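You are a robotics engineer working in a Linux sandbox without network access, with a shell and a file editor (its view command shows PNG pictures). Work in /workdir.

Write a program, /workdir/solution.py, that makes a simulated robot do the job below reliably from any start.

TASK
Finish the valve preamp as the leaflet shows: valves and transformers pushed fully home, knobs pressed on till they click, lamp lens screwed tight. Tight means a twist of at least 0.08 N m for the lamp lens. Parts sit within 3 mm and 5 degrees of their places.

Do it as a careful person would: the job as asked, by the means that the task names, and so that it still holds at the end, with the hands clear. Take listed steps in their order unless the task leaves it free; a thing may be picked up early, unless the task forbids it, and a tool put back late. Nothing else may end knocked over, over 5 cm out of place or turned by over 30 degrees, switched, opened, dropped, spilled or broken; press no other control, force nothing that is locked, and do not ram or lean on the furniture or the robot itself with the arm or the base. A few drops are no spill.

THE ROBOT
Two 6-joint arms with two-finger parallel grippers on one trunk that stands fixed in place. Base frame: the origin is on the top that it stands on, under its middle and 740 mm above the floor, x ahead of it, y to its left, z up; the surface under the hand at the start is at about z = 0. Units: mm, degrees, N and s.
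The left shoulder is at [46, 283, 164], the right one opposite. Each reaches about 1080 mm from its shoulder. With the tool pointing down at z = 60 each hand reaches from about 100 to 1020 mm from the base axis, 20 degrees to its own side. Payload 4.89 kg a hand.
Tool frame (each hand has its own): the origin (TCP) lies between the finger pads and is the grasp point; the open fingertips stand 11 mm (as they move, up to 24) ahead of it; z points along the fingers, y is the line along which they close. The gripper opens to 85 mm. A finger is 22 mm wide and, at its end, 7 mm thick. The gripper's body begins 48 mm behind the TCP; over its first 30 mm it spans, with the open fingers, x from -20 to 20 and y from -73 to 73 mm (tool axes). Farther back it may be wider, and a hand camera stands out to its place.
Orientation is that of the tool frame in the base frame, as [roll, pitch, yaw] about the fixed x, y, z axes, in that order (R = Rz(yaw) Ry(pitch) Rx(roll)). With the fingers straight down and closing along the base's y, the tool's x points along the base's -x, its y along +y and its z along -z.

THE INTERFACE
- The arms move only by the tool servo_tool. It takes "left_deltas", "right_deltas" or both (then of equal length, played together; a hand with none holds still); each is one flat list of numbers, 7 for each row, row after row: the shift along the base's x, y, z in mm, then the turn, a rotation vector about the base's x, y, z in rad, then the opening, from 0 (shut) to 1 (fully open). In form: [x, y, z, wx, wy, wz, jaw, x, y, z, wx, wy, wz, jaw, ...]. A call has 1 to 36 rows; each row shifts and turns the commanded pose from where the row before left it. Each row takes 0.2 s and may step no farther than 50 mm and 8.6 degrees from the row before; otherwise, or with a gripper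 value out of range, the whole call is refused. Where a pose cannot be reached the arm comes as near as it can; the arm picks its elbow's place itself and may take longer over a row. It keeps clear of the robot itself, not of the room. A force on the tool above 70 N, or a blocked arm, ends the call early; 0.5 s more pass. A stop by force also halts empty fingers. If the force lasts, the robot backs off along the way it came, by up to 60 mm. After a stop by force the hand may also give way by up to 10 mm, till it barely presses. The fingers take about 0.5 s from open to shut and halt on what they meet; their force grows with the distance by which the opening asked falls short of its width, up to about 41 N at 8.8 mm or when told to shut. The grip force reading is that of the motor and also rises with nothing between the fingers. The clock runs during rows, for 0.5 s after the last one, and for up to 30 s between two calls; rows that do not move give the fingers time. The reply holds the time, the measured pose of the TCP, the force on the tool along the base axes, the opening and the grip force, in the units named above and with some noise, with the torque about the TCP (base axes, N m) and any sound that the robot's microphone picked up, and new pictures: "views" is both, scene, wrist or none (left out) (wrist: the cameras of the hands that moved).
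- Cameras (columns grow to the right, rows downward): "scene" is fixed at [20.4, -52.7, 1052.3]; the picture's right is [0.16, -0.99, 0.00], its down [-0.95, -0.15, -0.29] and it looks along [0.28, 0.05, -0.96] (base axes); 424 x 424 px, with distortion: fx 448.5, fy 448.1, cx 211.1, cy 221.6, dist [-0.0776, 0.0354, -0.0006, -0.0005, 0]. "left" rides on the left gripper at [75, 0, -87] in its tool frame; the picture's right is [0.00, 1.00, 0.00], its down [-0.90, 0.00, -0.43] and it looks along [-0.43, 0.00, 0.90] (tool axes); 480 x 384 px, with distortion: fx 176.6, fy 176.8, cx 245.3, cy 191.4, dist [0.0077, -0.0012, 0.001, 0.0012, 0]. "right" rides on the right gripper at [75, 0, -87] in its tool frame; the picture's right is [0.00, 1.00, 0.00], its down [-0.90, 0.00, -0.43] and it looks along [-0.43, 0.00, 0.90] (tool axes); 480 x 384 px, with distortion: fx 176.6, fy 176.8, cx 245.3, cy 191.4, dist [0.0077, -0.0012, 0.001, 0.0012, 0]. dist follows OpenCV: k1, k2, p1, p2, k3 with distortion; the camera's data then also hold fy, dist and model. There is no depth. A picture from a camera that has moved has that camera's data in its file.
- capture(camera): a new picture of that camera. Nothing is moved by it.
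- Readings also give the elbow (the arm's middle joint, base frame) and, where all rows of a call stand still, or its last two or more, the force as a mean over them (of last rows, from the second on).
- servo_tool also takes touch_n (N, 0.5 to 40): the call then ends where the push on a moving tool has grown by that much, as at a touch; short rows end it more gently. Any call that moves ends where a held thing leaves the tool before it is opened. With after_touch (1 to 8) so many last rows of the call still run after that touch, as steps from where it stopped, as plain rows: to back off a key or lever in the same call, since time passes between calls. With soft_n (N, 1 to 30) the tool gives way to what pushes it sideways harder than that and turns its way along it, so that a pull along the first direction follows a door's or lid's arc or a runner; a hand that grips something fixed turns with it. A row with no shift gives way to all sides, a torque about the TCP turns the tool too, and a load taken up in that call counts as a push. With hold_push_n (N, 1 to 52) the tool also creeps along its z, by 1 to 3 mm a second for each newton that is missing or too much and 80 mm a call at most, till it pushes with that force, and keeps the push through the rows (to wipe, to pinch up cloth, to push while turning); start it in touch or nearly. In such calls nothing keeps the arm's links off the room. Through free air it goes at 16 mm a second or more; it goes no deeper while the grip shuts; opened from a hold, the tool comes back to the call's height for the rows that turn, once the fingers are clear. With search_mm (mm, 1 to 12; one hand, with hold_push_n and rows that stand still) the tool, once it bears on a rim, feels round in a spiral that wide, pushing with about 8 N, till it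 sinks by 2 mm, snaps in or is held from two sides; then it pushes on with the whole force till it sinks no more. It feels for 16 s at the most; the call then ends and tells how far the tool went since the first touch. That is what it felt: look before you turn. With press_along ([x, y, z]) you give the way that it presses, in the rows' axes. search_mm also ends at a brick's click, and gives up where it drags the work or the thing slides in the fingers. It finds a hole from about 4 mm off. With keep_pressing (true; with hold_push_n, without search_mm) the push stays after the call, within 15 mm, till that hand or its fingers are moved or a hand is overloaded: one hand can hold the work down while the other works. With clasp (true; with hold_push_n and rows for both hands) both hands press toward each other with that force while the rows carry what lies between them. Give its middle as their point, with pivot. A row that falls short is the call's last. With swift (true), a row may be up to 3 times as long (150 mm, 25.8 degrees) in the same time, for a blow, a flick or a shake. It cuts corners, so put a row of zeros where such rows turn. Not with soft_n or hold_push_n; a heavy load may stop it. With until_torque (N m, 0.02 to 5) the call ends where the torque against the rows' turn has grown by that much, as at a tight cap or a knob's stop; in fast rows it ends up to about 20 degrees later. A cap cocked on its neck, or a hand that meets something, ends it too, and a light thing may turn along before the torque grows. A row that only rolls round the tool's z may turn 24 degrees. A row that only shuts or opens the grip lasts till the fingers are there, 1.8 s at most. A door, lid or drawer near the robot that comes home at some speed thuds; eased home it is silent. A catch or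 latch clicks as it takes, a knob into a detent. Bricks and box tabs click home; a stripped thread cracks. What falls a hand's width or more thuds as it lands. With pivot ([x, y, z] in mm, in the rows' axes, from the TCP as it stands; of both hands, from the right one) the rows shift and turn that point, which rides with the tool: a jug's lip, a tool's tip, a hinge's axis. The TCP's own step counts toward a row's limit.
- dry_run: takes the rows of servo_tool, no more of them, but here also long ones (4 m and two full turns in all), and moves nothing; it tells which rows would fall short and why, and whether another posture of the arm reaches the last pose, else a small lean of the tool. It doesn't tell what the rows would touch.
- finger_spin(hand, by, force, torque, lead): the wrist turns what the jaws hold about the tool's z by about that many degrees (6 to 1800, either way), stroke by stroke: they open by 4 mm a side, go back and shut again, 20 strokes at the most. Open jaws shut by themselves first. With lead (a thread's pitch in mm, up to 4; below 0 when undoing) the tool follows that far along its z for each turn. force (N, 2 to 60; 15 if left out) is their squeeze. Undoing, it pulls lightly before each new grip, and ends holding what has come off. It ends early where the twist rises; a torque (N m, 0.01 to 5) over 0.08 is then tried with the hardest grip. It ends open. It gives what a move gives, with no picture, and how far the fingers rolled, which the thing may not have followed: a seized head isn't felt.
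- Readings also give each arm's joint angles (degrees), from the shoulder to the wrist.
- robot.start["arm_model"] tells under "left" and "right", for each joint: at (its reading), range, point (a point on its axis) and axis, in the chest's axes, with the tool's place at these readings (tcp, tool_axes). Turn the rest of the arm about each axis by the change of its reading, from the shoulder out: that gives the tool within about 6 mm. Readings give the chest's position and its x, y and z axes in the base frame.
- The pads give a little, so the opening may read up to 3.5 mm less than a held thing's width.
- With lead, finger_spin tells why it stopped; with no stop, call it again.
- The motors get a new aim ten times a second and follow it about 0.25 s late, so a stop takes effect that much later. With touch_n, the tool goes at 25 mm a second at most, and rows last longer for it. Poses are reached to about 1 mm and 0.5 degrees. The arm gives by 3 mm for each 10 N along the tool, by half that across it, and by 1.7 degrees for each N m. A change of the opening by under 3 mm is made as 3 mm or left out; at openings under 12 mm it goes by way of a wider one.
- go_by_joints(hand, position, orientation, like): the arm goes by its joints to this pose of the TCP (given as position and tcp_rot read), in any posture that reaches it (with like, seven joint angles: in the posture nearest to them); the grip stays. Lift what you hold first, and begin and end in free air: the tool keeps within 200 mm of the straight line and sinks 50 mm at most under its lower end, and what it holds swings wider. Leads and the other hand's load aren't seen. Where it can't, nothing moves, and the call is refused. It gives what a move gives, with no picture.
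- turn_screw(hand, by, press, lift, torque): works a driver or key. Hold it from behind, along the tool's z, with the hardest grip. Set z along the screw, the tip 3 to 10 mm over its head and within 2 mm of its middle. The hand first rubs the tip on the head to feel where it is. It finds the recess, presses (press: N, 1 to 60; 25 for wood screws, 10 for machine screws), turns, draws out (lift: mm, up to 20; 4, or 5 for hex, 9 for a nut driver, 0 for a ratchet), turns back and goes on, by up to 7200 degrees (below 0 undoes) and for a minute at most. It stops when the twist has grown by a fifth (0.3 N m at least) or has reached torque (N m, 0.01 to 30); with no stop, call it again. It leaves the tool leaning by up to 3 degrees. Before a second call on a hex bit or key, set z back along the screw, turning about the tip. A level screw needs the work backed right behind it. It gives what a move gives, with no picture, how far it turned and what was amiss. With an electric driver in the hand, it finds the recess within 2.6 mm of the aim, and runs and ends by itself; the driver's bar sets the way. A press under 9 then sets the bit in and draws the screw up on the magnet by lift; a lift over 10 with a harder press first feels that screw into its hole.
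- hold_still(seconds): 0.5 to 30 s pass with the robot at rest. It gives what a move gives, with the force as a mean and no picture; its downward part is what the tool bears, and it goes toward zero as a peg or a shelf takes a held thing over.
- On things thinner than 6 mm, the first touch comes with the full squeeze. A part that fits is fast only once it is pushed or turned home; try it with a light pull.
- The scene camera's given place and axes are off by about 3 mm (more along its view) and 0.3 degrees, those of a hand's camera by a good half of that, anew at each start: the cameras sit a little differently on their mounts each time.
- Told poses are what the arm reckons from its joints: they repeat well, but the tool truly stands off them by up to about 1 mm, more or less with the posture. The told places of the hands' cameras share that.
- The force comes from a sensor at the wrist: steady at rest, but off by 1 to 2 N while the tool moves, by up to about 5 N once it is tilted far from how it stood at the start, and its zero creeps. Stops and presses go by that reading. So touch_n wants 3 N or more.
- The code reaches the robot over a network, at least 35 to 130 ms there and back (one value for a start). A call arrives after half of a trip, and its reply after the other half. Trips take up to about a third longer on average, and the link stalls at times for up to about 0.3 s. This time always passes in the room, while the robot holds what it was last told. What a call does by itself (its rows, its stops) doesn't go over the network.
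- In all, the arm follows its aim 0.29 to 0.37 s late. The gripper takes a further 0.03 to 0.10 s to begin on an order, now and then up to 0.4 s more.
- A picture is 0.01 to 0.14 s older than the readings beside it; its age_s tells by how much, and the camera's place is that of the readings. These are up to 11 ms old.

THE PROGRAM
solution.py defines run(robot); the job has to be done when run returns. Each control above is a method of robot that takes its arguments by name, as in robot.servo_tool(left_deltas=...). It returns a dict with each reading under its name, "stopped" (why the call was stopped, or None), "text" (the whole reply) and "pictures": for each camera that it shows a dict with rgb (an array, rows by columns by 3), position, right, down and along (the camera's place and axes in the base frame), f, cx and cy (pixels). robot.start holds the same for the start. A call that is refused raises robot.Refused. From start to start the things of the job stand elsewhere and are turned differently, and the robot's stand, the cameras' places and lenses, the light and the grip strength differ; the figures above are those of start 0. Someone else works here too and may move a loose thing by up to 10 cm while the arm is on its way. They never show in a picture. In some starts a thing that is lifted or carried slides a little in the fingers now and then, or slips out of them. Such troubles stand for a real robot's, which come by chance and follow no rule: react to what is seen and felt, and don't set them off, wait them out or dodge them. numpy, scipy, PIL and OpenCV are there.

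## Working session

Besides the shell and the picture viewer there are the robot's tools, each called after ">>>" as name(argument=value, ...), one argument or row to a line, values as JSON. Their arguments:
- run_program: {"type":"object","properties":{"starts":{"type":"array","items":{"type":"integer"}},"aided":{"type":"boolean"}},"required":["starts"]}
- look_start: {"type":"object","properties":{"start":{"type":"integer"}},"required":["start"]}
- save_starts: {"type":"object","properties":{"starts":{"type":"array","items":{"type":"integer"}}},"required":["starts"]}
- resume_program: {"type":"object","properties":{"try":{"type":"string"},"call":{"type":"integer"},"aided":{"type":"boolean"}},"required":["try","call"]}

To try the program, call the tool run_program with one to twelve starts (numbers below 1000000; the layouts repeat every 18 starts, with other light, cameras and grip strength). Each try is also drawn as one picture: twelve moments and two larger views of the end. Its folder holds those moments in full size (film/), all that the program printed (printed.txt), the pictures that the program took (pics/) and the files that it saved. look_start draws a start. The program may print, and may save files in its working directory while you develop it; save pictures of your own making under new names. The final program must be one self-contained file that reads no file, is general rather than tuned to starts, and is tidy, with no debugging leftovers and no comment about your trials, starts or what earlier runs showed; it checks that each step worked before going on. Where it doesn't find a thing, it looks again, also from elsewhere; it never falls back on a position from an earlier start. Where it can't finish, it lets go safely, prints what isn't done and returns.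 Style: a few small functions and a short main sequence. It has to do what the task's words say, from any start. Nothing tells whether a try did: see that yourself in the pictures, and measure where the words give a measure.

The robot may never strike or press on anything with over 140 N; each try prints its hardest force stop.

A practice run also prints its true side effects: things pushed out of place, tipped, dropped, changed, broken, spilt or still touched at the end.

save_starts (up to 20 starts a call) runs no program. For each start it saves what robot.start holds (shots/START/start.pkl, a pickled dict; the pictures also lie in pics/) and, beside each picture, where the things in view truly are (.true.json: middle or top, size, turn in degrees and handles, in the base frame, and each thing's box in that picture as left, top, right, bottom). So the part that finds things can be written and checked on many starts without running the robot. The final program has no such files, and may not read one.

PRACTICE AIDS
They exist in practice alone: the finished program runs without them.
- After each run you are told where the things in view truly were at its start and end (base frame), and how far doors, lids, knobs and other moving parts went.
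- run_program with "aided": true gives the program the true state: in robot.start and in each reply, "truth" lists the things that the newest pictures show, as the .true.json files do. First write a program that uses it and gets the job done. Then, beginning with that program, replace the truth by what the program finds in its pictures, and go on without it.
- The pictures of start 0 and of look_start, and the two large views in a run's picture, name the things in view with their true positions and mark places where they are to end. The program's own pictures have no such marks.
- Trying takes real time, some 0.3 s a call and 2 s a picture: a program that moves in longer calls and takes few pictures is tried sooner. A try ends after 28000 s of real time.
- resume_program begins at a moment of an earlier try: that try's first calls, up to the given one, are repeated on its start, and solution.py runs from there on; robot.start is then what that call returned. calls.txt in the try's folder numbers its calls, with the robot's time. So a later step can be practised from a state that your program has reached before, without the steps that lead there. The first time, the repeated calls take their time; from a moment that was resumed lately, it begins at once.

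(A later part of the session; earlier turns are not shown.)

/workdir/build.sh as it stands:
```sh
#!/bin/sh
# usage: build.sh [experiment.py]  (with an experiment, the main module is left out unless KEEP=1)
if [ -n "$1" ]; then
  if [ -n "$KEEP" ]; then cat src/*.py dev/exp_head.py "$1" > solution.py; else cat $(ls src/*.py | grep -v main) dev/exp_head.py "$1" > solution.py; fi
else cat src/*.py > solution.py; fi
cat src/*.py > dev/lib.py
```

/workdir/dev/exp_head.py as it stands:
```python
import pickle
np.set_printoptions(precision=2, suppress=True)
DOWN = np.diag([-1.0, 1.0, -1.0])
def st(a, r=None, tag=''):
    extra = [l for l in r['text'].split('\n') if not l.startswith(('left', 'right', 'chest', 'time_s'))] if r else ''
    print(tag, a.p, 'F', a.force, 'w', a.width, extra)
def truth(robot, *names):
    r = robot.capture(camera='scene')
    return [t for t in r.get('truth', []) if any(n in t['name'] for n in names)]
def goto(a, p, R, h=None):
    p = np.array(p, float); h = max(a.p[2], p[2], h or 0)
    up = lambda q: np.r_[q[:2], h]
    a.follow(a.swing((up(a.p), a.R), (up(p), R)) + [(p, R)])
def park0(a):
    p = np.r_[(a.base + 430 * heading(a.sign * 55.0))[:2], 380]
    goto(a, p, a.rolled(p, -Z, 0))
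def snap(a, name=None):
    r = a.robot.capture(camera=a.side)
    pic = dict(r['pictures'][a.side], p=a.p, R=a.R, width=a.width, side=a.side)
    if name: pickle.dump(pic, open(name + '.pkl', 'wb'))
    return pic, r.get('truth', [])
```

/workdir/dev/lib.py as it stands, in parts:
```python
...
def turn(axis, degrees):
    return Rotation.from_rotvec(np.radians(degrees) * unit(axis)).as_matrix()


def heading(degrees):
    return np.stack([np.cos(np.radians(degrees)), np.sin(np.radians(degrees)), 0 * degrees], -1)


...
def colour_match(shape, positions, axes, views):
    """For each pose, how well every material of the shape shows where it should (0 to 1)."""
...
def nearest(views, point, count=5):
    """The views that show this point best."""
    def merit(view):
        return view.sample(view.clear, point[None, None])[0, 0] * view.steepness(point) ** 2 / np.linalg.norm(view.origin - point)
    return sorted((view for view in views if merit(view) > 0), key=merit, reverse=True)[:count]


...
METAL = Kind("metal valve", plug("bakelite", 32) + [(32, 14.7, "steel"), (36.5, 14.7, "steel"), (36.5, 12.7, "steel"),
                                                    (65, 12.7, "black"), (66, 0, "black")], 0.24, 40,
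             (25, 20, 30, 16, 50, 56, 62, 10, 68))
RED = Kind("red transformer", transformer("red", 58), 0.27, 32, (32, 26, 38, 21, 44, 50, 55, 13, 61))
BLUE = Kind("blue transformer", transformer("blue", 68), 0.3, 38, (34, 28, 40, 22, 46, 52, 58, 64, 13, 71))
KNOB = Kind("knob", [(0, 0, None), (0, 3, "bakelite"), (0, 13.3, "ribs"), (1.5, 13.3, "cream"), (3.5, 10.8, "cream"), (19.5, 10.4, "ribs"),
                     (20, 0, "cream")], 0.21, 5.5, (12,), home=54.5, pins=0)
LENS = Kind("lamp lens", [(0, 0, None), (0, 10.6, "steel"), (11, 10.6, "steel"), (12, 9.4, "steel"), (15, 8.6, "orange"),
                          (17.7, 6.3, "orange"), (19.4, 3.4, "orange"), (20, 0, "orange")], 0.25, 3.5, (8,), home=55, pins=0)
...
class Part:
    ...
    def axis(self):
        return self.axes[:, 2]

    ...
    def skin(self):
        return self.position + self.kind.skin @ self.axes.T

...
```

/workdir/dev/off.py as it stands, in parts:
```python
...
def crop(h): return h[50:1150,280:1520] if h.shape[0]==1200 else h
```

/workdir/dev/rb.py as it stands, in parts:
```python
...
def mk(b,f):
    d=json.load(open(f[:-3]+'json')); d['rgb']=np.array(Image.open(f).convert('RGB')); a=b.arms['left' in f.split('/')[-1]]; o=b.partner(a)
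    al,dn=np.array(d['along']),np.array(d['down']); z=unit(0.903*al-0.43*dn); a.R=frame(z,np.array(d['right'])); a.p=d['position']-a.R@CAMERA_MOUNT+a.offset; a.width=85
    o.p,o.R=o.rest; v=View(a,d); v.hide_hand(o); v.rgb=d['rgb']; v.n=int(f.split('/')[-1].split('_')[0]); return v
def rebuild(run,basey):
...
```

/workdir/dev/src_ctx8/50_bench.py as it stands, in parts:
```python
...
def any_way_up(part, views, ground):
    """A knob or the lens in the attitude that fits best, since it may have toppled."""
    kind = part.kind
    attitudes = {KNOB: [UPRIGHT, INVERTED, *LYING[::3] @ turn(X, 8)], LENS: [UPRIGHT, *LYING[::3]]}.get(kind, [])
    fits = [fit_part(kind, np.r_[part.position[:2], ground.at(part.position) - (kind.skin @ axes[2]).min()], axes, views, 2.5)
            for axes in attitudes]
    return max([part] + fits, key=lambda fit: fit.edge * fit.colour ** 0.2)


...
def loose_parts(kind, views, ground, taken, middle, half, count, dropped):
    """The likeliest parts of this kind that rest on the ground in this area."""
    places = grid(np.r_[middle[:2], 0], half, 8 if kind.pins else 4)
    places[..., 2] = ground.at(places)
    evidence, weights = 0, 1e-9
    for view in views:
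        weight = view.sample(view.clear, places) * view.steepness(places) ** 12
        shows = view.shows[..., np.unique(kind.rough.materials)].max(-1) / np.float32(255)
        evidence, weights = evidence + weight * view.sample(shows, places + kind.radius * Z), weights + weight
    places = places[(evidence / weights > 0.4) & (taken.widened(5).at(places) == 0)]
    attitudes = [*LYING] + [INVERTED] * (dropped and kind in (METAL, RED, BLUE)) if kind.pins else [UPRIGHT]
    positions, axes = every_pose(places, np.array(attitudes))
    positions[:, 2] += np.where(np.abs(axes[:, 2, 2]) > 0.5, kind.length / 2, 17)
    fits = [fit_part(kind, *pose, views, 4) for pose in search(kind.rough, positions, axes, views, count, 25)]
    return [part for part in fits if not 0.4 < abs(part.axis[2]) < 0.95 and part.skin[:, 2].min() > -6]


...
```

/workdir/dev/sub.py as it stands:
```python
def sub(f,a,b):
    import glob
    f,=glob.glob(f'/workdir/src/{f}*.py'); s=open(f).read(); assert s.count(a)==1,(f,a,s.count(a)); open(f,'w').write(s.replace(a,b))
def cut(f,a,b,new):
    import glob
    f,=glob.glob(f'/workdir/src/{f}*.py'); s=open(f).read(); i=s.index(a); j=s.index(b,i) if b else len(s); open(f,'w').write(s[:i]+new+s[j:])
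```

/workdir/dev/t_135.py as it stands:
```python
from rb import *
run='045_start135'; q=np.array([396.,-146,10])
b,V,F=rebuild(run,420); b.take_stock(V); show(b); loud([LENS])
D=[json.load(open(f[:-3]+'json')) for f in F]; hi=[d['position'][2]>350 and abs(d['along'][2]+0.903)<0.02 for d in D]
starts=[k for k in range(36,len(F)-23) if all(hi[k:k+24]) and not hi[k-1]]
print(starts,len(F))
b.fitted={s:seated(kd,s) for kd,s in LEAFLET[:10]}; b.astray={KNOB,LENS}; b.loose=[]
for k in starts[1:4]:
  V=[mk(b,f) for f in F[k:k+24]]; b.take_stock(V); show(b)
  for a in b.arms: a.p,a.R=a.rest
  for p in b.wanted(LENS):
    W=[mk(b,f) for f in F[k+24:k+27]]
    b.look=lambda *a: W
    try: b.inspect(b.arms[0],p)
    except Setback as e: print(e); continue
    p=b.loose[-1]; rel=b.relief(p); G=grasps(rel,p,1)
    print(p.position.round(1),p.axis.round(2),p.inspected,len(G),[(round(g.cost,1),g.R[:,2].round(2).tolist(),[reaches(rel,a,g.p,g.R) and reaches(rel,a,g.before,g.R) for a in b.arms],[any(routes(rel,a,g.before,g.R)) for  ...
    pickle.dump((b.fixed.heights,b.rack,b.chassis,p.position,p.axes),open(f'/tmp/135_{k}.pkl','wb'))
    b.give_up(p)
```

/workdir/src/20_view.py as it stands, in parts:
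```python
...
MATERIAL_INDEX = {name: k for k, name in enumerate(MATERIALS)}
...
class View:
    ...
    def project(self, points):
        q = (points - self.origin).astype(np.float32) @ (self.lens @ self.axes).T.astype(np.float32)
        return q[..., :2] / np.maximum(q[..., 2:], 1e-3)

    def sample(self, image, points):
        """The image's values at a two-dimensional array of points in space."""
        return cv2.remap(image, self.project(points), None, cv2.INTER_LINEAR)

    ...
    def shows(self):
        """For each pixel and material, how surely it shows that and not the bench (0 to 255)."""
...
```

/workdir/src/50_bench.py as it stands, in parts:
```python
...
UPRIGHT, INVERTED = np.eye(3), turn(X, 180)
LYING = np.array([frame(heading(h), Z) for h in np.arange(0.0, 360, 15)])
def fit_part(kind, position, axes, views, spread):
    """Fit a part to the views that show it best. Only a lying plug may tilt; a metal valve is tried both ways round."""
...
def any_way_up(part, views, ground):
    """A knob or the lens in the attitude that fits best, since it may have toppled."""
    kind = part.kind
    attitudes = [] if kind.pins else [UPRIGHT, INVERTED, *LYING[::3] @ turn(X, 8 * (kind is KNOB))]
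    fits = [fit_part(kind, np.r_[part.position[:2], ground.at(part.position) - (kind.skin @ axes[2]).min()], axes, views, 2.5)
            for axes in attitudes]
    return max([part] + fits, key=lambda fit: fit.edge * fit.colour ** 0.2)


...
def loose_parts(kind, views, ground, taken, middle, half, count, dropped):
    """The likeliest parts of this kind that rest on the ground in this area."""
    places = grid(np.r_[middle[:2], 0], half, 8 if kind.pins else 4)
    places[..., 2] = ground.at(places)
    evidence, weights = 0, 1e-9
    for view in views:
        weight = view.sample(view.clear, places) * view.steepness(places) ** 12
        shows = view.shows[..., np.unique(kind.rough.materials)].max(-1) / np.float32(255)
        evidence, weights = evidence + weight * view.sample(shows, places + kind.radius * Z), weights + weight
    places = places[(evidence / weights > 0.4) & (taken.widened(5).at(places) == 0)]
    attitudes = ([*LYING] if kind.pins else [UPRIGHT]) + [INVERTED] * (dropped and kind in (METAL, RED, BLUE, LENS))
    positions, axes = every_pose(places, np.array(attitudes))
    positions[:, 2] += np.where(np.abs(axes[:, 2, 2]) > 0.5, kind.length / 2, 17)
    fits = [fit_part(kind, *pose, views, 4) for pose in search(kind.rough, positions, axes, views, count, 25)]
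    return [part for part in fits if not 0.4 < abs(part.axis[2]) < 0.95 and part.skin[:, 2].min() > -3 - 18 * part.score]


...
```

```bash
cd /workdir/dev; sed -n 1,75p ../src/20_view.py; cat > t_l3.py <<'E'
from rb import *
run,q='045_start123',np.array([252.,-153,10])
b,V,F=rebuild(run,420)
V=[mk(b,f) for f in F[122:146]]
ims=[]
for v in nearest(V,q,4):
    u,w=v.project(q).astype(int); ims.append(cv2.resize(np.pad(v.rgb,((60,60),(60,60),(0,0)))[w+40:w+80,u+40:u+80],(320,320),interpolation=cv2.INTER_CUBIC))
    for r in (0,4,7,9.5):
        pts=q+10*Z+r*heading(np.arange(0.,360,30))
        s=np.array([v.sample(v.shows[...,m]/np.float32(255),pts[None]).mean() for m in range(v.shows.shape[-1])])
        print(r,{n:round(float(s[i]),2) for n,i in MATERIAL_INDEX.items() if s[i]>0.15},(np.exp(v.sample(v.log,pts[None]))-10).mean((0,1)).round())
Image.fromarray(np.concatenate(ims,1)).save('/tmp/inv.png')
E
timeout 100 python t_l3.py
```

```text
# ---------------------------------------------------------------- pictures

CHROMA = np.array([[1, 1, 1], [3, -3, 0], [0, 3, -3]], np.float32).T / 3     # log RGB to brightness and two hues
MATERIALS = {     # brightness, red over green, green over blue, all relative to the table; then their spreads
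    "table": (0.00, 0.00, 0.00, 0.15, 0.02, 0.04),
    "rack": (0.01, 0.05, -0.01, 0.20, 0.05, 0.08),
    "paper": (0.01, -0.10, -0.17, 0.47, 0.07, 0.04),
    "cream": (0.26, -0.05, -0.06, 0.21, 0.03, 0.04),
    "ribs": (-0.15, -0.03, 0.03, 0.22, 0.03, 0.05),
    "pins": (-0.19, -0.07, -0.09, 0.38, 0.04, 0.09),
    "glass": (-0.33, -0.08, -0.08, 0.23, 0.05, 0.07),
    "black": (-0.62, -0.15, -0.08, 0.34, 0.07, 0.11),
    "bakelite": (-0.54, -0.06, -0.03, 0.40, 0.05, 0.11),
    "steel": (-0.07, -0.06, -0.11, 0.40, 0.13, 0.15),
    "brown": (-0.31, 0.21, 0.11, 0.25, 0.08, 0.11),
    "red": (-0.33, 0.54, -0.04, 0.32, 0.20, 0.10),
    "blue": (-0.28, -0.38, -0.59, 0.26, 0.12, 0.11),
    "orange": (-0.17, 0.30, 0.42, 0.18, 0.06, 0.22),
    "yellow": (0.08, 0.07, 0.42, 0.20, 0.05, 0.15),
}
MATERIAL_INDEX = {name: k for k, name in enumerate(MATERIALS)}


def blur(image, sigma):
    return cv2.GaussianBlur(image, (0, 0), sigma)


def material_shares(colours):
    looks = np.array(list(MATERIALS.values()), np.float32)
    distance = (((colours[:, None] - looks[:, :3]) / looks[:, 3:]) ** 2).sum(-1)
    density = (1 + distance / 6) ** -4.5 / looks[:, 3:].prod(1)
    weights = np.where(np.arange(len(looks)) < 2, 1, 0.1).astype(np.float32)      # table and rack are the commonest
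    rivals = (density @ weights)[:, None] - density * weights + 6
    return np.uint8(255 * density / (density + rivals) + 0.5)


def unclipped(log, hues):
    """Log RGB in which overexposed green and red are raised to give at least these hues."""
    log = log.copy()
    for channel in (1, 0):
        clipped = np.clip((log[..., channel] - np.log(252)) / np.log(263 / 252), 0, 1)
        log[..., channel] += clipped * np.maximum(log[..., channel + 1] + hues[channel] - log[..., channel], 0)
    return log


class View:
    """One picture of a wrist camera, without lens distortion, with the hand's own fingers masked."""

    def __init__(self, arm, picture):
        self.arm = arm
        self.lens = np.array([[picture["f"], 0, picture["cx"]], [0, picture["fy"], picture["cy"]], [0, 0, 1]])
        rgb = cv2.undistort(picture["rgb"], self.lens, np.array(picture["dist"], float))[:312]      # below, there is only the hand
        self.log = blur(np.log(rgb.astype(np.float32) + 10), 0.7)
        self.told = np.array(picture["position"]), np.array([picture[k] for k in ("right", "down", "along")])
        self.place(arm.hand_eye)
        self.clear = np.pad(np.ones(np.subtract(rgb.shape[:2], 8), np.float32), 4)
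        self.hide_hand(arm)

    def place(self, hand_eye):
        position, axes = self.told
        self.origin = position + self.arm.offset + hand_eye[:3] @ axes
        self.axes = Rotation.from_rotvec(np.radians(hand_eye[3:])).as_matrix() @ axes

    def hide(self, points):
        """Leave out the part of the picture that these points span."""
        points = points[(points - self.origin) @ self.axes[2] > 5]
        if len(points) > 2:
            outline = cv2.convexHull(self.project(points).round().astype(np.int32))
            cv2.fillConvexPoly(self.clear, outline, 0)
            cv2.polylines(self.clear, [outline], True, 0, 5)

    def hide_hand(self, arm):
        for piece in hand_pieces(arm.width)[:4]:
            rings = corners(piece) @ arm.R.T + arm.p
            for pair in zip(rings, rings[1:]):
0 {'table': 0.69, 'rack': 0.21, 'ribs': 0.41} [156. 130.  89.]
4 {'table': 0.46, 'rack': 0.38, 'ribs': 0.4} [149. 123.  82.]
7 {'table': 0.41, 'rack': 0.39, 'ribs': 0.33, 'bakelite': 0.16, 'brown': 0.16} [152. 124.  82.]
9.5 {'table': 0.62, 'rack': 0.28, 'ribs': 0.26} [170. 142.  99.]
0 {'table': 0.21, 'rack': 0.62, 'ribs': 0.3, 'steel': 0.15, 'brown': 0.22} [109.  87.  57.]
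4 {'table': 0.24, 'rack': 0.55, 'ribs': 0.33, 'bakelite': 0.18, 'brown': 0.24} [110.  88.  57.]
7 {'table': 0.31, 'rack': 0.48, 'ribs': 0.29, 'bakelite': 0.16, 'brown': 0.22} [116.  93.  60.]
9.5 {'table': 0.46, 'rack': 0.41, 'ribs': 0.28} [126. 102.  68.]
0 {'table': 0.63, 'ribs': 0.54, 'pins': 0.21, 'glass': 0.3, 'bakelite': 0.2} [144. 125.  91.]
4 {'table': 0.61, 'rack': 0.21, 'ribs': 0.38} [144. 121.  85.]
7 {'table': 0.59, 'rack': 0.18, 'ribs': 0.23, 'brown': 0.18} [153. 127.  88.]
9.5 {'table': 0.65, 'rack': 0.17, 'ribs': 0.22} [164. 138.  98.]
0 {'table': 0.7, 'rack': 0.16, 'ribs': 0.45, 'glass': 0.16} [139. 118.  84.]
4 {'table': 0.6, 'rack': 0.23, 'ribs': 0.49, 'glass': 0.15, 'bakelite': 0.18} [135. 113.  79.]
7 {'table': 0.5, 'rack': 0.34, 'ribs': 0.39} [143. 118.  80.]
9.5 {'table': 0.56, 'rack': 0.25, 'ribs': 0.17, 'brown': 0.18} [163. 133.  92.]
```

View /tmp/inv.png

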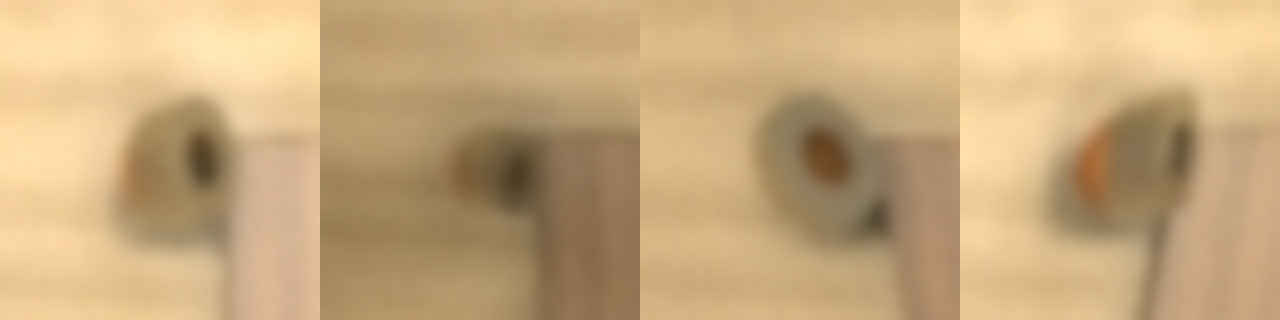

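```bash
cd /workdir; grep -n "slipped" -B12 -A6 src/10_arm.py
```

```text
130-        return [np.r_[leg / n, self.opening / FULL_OPENING] for leg, n in zip(legs, counts) for _ in range(n)]
131-
132-    def still(self, count):
133-        return [np.r_[np.zeros(6), self.opening / FULL_OPENING]] * count
134-
135-    def deltas(self, rows):
136-        return {self.side + "_deltas": np.ravel(rows).tolist()}
137-
138-    def servo(self, rows, **options):
139-        reply = self.note(self.robot.servo_tool(**self.deltas(rows), **options))
140-        if self.held and self.width < self.held.kind.radius:
141-            kind, self.held = self.held.kind, None
142:            raise Mishap(kind, f"slipped out of the {self.side} hand")
143-        return reply
144-
145-    def can_follow(self, poses, then=()):
146-        """Ask the robot whether it can take this route, with a little to spare at its end, and go on through these poses."""
147-        p, R = poses[-1]
148-        rows = self.rows([*poses[::-1][::len(poses) // 18 + 1][::-1], *[(p + 3 * side, R) for side in SIDES], *then], 1000, 90)
```

```bash
cd /workdir/dev; python - <<'E'
from sub import *
sub('50','''    attitudes = [] if kind.pins else [UPRIGHT, INVERTED, *LYING[::3] @ turn(X, 8 * (kind is KNOB))]
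''','''    attitudes = {KNOB: [UPRIGHT, INVERTED, *LYING[::3] @ turn(X, 8)], LENS: [UPRIGHT, *LYING[::3]]}.get(kind, [])
''')
sub('50','''    attitudes = ([*LYING] if kind.pins else [UPRIGHT]) + [INVERTED] * (dropped and kind in (METAL, RED, BLUE, LENS))
''','''    attitudes = [*LYING] + [INVERTED] * (dropped and kind in (METAL, RED, BLUE)) if kind.pins else [UPRIGHT]
''')
E
cd ..; ./build.sh; cd dev; timeout 170 python t_135.py
```

```text
[('tall ', [465.0, 6.0, 62.0]), ('blue ', [524.0, -114.0, 17.0]), ('red t', [95.0, 73.0, 16.0]), ('short', [343.0, -124.0, 15.0]), ('short', [141.0, -41.0, 13.0]), ('metal', [497.0, 141.0, 13.0]), ('metal', [534.0, -65.0, 12.0]), ('lamp ', [439.0, -113.0, 10.0]), ('knob', [269.0, -18.0, 14.0]), ('knob', [209.0, -58.0, 10.0]), ('knob', [232.0, -168.0, 10.0])] True
[88, 137, 188, 215, 242, 269, 296, 323, 350] 377
   lamp lens [([396.0, -146.0, 11.0], np.float64(0.0), np.float64(0.34), np.float64(0.58), np.float64(0.38)), ([325.0, 436.0, 62.0], np.float64(0.0), np.float64(0.27), np.float64(0.48), np.float64(0.28))]
[('lamp ', [325.0, 436.0, 62.0])] True
   lamp lens []
   lamp lens []
   lamp lens [([437.0, 352.0, 62.0], np.float64(1.0), np.float64(0.03), np.float64(0.0), np.float64(0.0)), ([389.0, 316.0, 62.0], np.float64(1.0), np.float64(0.03), np.float64(0.0), np.float64(0.0)), ([373.0, 296.0, 62.0], np.float64(1.0), np.float64(0.03), np.float64(0.0), np.float64(0.0))]
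the lamp lens is not where it was
   lamp lens [([399.0, -146.0, 11.0], np.float64(0.0), np.float64(0.27), np.float64(0.54), np.float64(0.32)), ([-26.0, 500.0, 11.0], np.float64(0.0), np.float64(0.21), np.float64(0.28), np.float64(0.15))]
[('lamp ', [399.0, -146.0, 11.0])] True
   lamp lens [([396.0, -146.0, 11.0], np.float64(0.0), np.float64(0.38), np.float64(0.56), np.float64(0.38))]
[ 396.5 -145.6   10.6] [0.65 0.76 0.  ] True 12 [(21.0, [-0.32, -0.38, -0.87], [np.True_, np.True_], [True, True]), (21.7, [-0.51, -0.6, -0.62], [np.True_, np.True_], [True, True]), (22.0, [-0.32, -0.38, -0.87], [np.True_, np.True_], [True, True]), (22.7, [-0.51, -0.6, -0.62], [np.True_, np.True_], [True, True]), (23.0, [-0.56, -0.66, -0.5], [np.False_, np.False_], [True, True])]
   lamp lens [([396.0, -145.0, 11.0], np.float64(0.0), np.float64(0.33), np.float64(0.58), np.float64(0.37)), ([342.0, 437.0, 64.0], np.float64(0.0), np.float64(0.19), np.float64(0.47), np.float64(0.24)), ([276.0, -486.0, 11.0], np.float64(0.0), np.float64(0.16), np.float64(0.3), np.float64(0.14)), ([366.0, -487.0, 11.0], np.float64(0.0), np.float64(0.2), np.float64(0.25), np.float64(0.13))]
[('lamp ', [396.0, -145.0, 11.0])] True
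   lamp lens [([396.0, -146.0, 11.0], np.float64(0.0), np.float64(0.37), np.float64(0.55), np.float64(0.37))]
[ 396.2 -145.5   10.6] [0.65 0.76 0.  ] True 10 [(15.0, [-0.56, -0.66, -0.5], [np.False_, np.False_], [True, True]), (15.0, [-0.32, -0.38, -0.87], [np.True_, np.True_], [True, True]), (15.7, [-0.51, -0.6, -0.62], [np.True_, np.True_], [True, True]), (16.0, [-0.32, -0.38, -0.87], [np.True_, np.True_], [True, True]), (16.7, [-0.51, -0.6, -0.62], [np.True_, np.True_], [True, True])]
```

```bash
cd /workdir/runs; ls 045_start118 045_start118/film | head -40; python - <<'E'
from PIL import Image
import glob
ims=[]
for s in (118,121,128):
    f=sorted(glob.glob(f'045_start{s}/film/*'))
    print(f[-4:],[Image.open(x).size for x in f[-4:]])
E
```

```text
045_start118:
calls.txt
film
film.png
pics
printed.txt
solution.py

045_start118/film:
00_0s.png
01_52s.png
02_100s.png
03_182s.png
04_337s.png
05_529s.png
06_734s.png
07_963s.png
08_1190s.png
09_1466s.png
10_1816s.png
11_2206s.png
['045_start118/film/08_1190s.png', '045_start118/film/09_1466s.png', '045_start118/film/10_1816s.png', '045_start118/film/11_2206s.png'] [(640, 400), (640, 400), (640, 400), (640, 400)]
['045_start121/film/08_1390s.png', '045_start121/film/09_1709s.png', '045_start121/film/10_2217s.png', '045_start121/film/11_2598s.png'] [(640, 400), (640, 400), (640, 400), (640, 400)]
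['045_start128/film/08_1299s.png', '045_start128/film/09_1687s.png', '045_start128/film/10_2084s.png', '045_start128/film/11_2486s.png'] [(640, 400), (640, 400), (640, 400), (640, 400)]
```

```bash
cd /workdir/dev; cat > t_l4.py <<'E'
from rb import *
run,q=sys.argv[1],np.array([float(sys.argv[2]),float(sys.argv[3]),10]); ks=map(int,sys.argv[4:])
b,V,F=rebuild(run,420)
for k in ks:
  V=[mk(b,f) for f in F[k:k+24]]
  for tilt in (0,20,35,50,65):
    A=LYING[::2]@turn(X,tilt)
    if A[0,2,2]>0: A=LYING[::2]@turn(X,-tilt)
    P=np.array([np.r_[q[:2],-(LENS.skin@a[2]).min()] for a in A])
    c=colour_match(LENS.rough,P,A,V); j=c.argmax()
    p=fit_part(LENS,P[j],A[j],V,2.5)
    print(k,tilt,A[j][:,2].round(2),c.max().round(2),p.position.round(1),p.axis.round(2),round(p.colour,2),round(p.edge,2),round(p.score,2),flush=True)
E
(timeout 100 python t_l4.py 045_start135 396 -146 137 > /tmp/b135.txt 2>&1 &); timeout 100 python t_l4.py 045_start123 252 -153 122 221;  cat /tmp/b135.txt; cat e_lens.py
```

```text
122 0 [ 0.5  -0.87  0.  ] 0.09 [ 252.7 -152.9   10.6] [ 0.95 -0.3   0.  ] 0.09 0.36 0.14
122 20 [-0.   -0.94 -0.34] 0.11 [ 252.1 -155.     9.6] [-0.02 -0.94 -0.34] 0.11 0.39 0.16
122 35 [-0.   -0.82 -0.57] 0.12 [ 252.  -153.2    9.8] [ 0.18 -0.81 -0.56] 0.12 0.39 0.17
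122 50 [-0.   -0.64 -0.77] 0.12 [ 251.2 -154.5    8.2] [-0.45 -0.57 -0.68] 0.1 0.42 0.16
122 65 [-0.   -0.42 -0.91] 0.11 [ 253.7 -154.8    6. ] [ 0.14 -0.42 -0.9 ] 0.1 0.4 0.16
221 0 [ 0.5  -0.87  0.  ] 0.09 [ 252.6 -152.8   10.6] [ 0.93 -0.37  0.  ] 0.08 0.37 0.14
221 20 [-0.   -0.94 -0.34] 0.1 [ 252.4 -155.3    9.5] [ 0.06 -0.94 -0.34] 0.1 0.4 0.16
221 35 [ 0.41 -0.71 -0.57] 0.11 [ 251.8 -154.     9.4] [-0.03 -0.86 -0.51] 0.1 0.41 0.17
221 50 [-0.   -0.64 -0.77] 0.11 [ 251.7 -155.1    7.4] [-0.1  -0.64 -0.76] 0.09 0.42 0.16
221 65 [ 0.21 -0.37 -0.91] 0.11 [ 253.1 -154.     6.8] [ 0.33 -0.29 -0.9 ] 0.1 0.43 0.17
137 0 [0.5  0.87 0.  ] 0.31 [ 396.5 -145.9   10.6] [0.69 0.72 0.  ] 0.34 0.58 0.38
137 20 [ 0.47  0.81 -0.34] 0.29 [ 397.8 -148.6   10.8] [ 0.45  0.83 -0.34] 0.31 0.57 0.35
137 35 [ 0.41  0.71 -0.57] 0.26 [ 396.9 -150.1   12.1] [ 0.44  0.69 -0.57] 0.27 0.55 0.33
137 50 [ 0.    0.64 -0.77] 0.23 [ 398.3 -147.    11.1] [-0.12  0.64 -0.76] 0.23 0.53 0.3
137 65 [ 0.21  0.37 -0.91] 0.2 [ 398.9 -146.5    7.8] [ 0.09  0.43 -0.9 ] 0.2 0.55 0.29

LEAFLET[:] = [(LENS, "POWER")]
_take2=take
def take(arm,part,grasp):
    slid = 5*(int(arm.robot.start['left_position'][0])%2)
    L('pretend slide',slid)
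    _take2(arm,part,replace(grasp,p=grasp.p+slid*Z)); arm.held=replace(arm.held,position=arm.held.position-slid*Z)
```

```bash
cd /workdir/runs; python - <<'E'
from PIL import Image
ims=[Image.open(f'045_start{s}/film.png') for s in (118,121,128)]
print([i.size for i in ims])
w,h=ims[0].size
c=[i.crop((0,int(h*0.58),w,h)) for i in ims]
o=Image.new('RGB',(w,sum(i.size[1] for i in c)))
y=0
for i in c: o.paste(i,(0,y)); y+=i.size[1]
o.save('/tmp/ends.png')
E
```

```text
[(1280, 1000), (1280, 1000), (1280, 1000)]
```

View /tmp/ends.png

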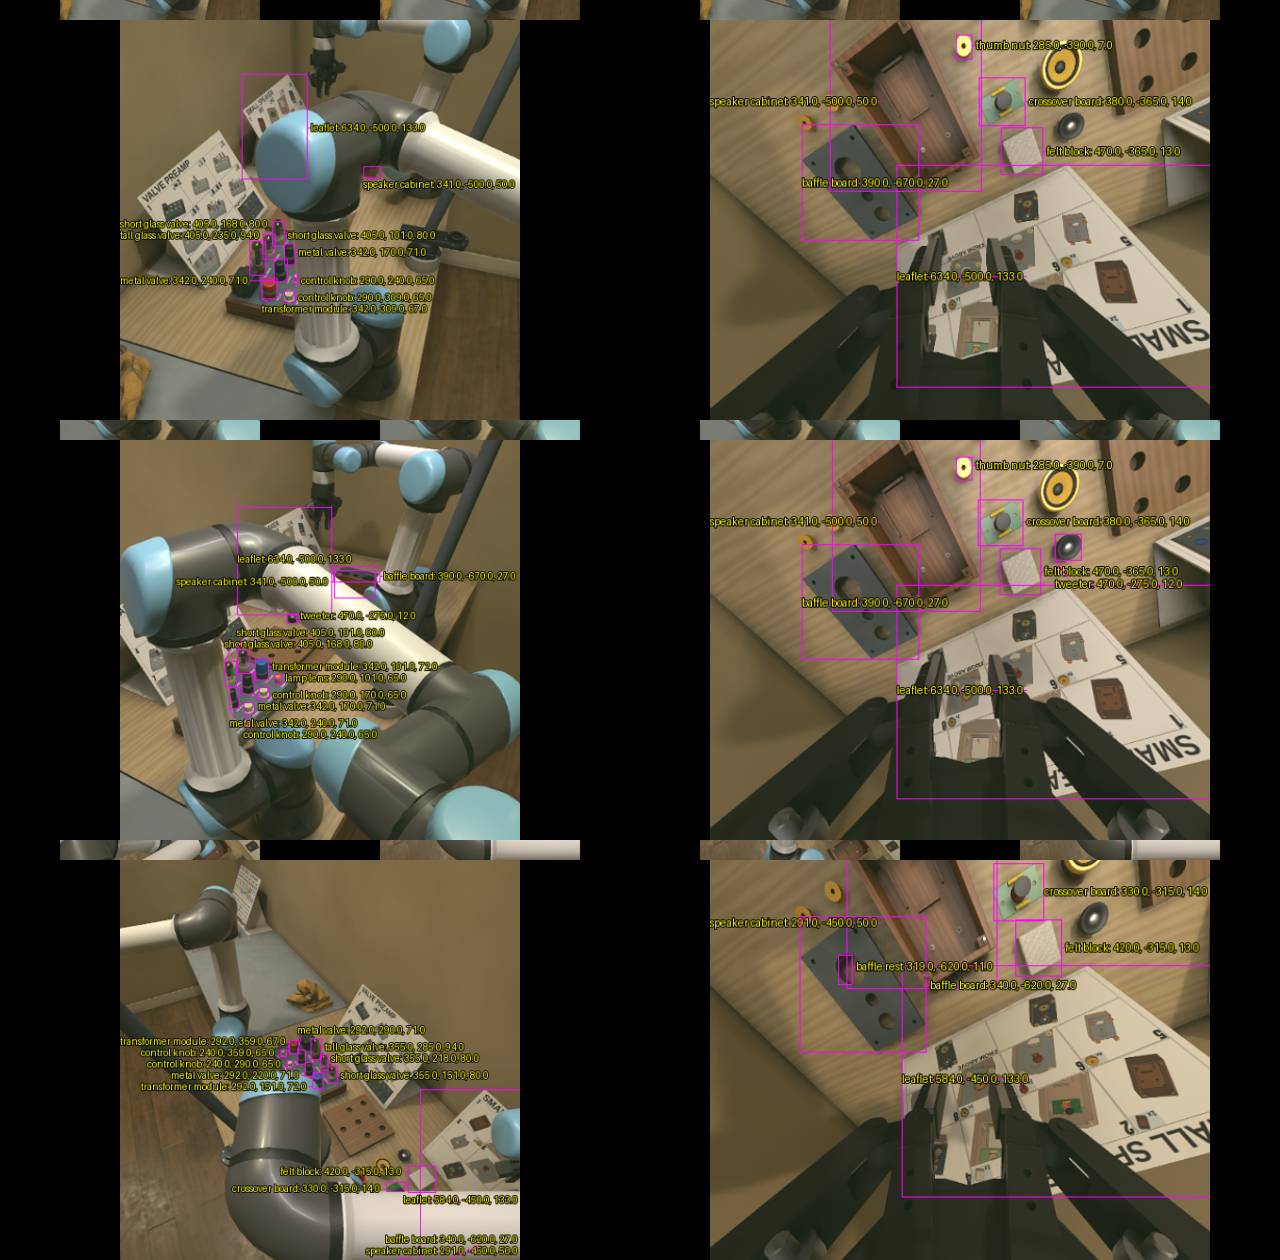

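```bash
cd /workdir; diff dev/sol_045.py solution.py; python -c "import solution; print('ok')"; cp solution.py dev/sol_046.py
```

```text
1012c1012
<     for square, pitch, (slack, depth) in itertools.product(frames, (-30, 60, -38, 52, -1, 1), ((14, 8), (14, 6), (7, 6))):
---
>     for square, pitch, (slack, depth), lift in itertools.product(frames, (-30, 60, -38, 52, -1, 1), ((14, 8), (14, 6), (7, 6)), (0, 4)):
1014c1014
<         tips = part.position + (depth - 11 * np.sin(slant)) * square[:, 2] + (kind.hold - 11.5 + 11 * np.cos(slant)) * up
---
>         tips = part.position + (depth - 11 * np.sin(slant)) * square[:, 2] + (kind.hold + lift - 11.5 + 11 * np.cos(slant)) * up
1016c1016
<             cost = abs(pitch) / 30 + 8 * (abs(pitch) < 30) + (slack < 10) + (depth < 8)
---
>             cost = abs(pitch) / 30 + 8 * (abs(pitch) < 30) + (slack < 10) + (depth < 8) + 2 * lift
ok
```

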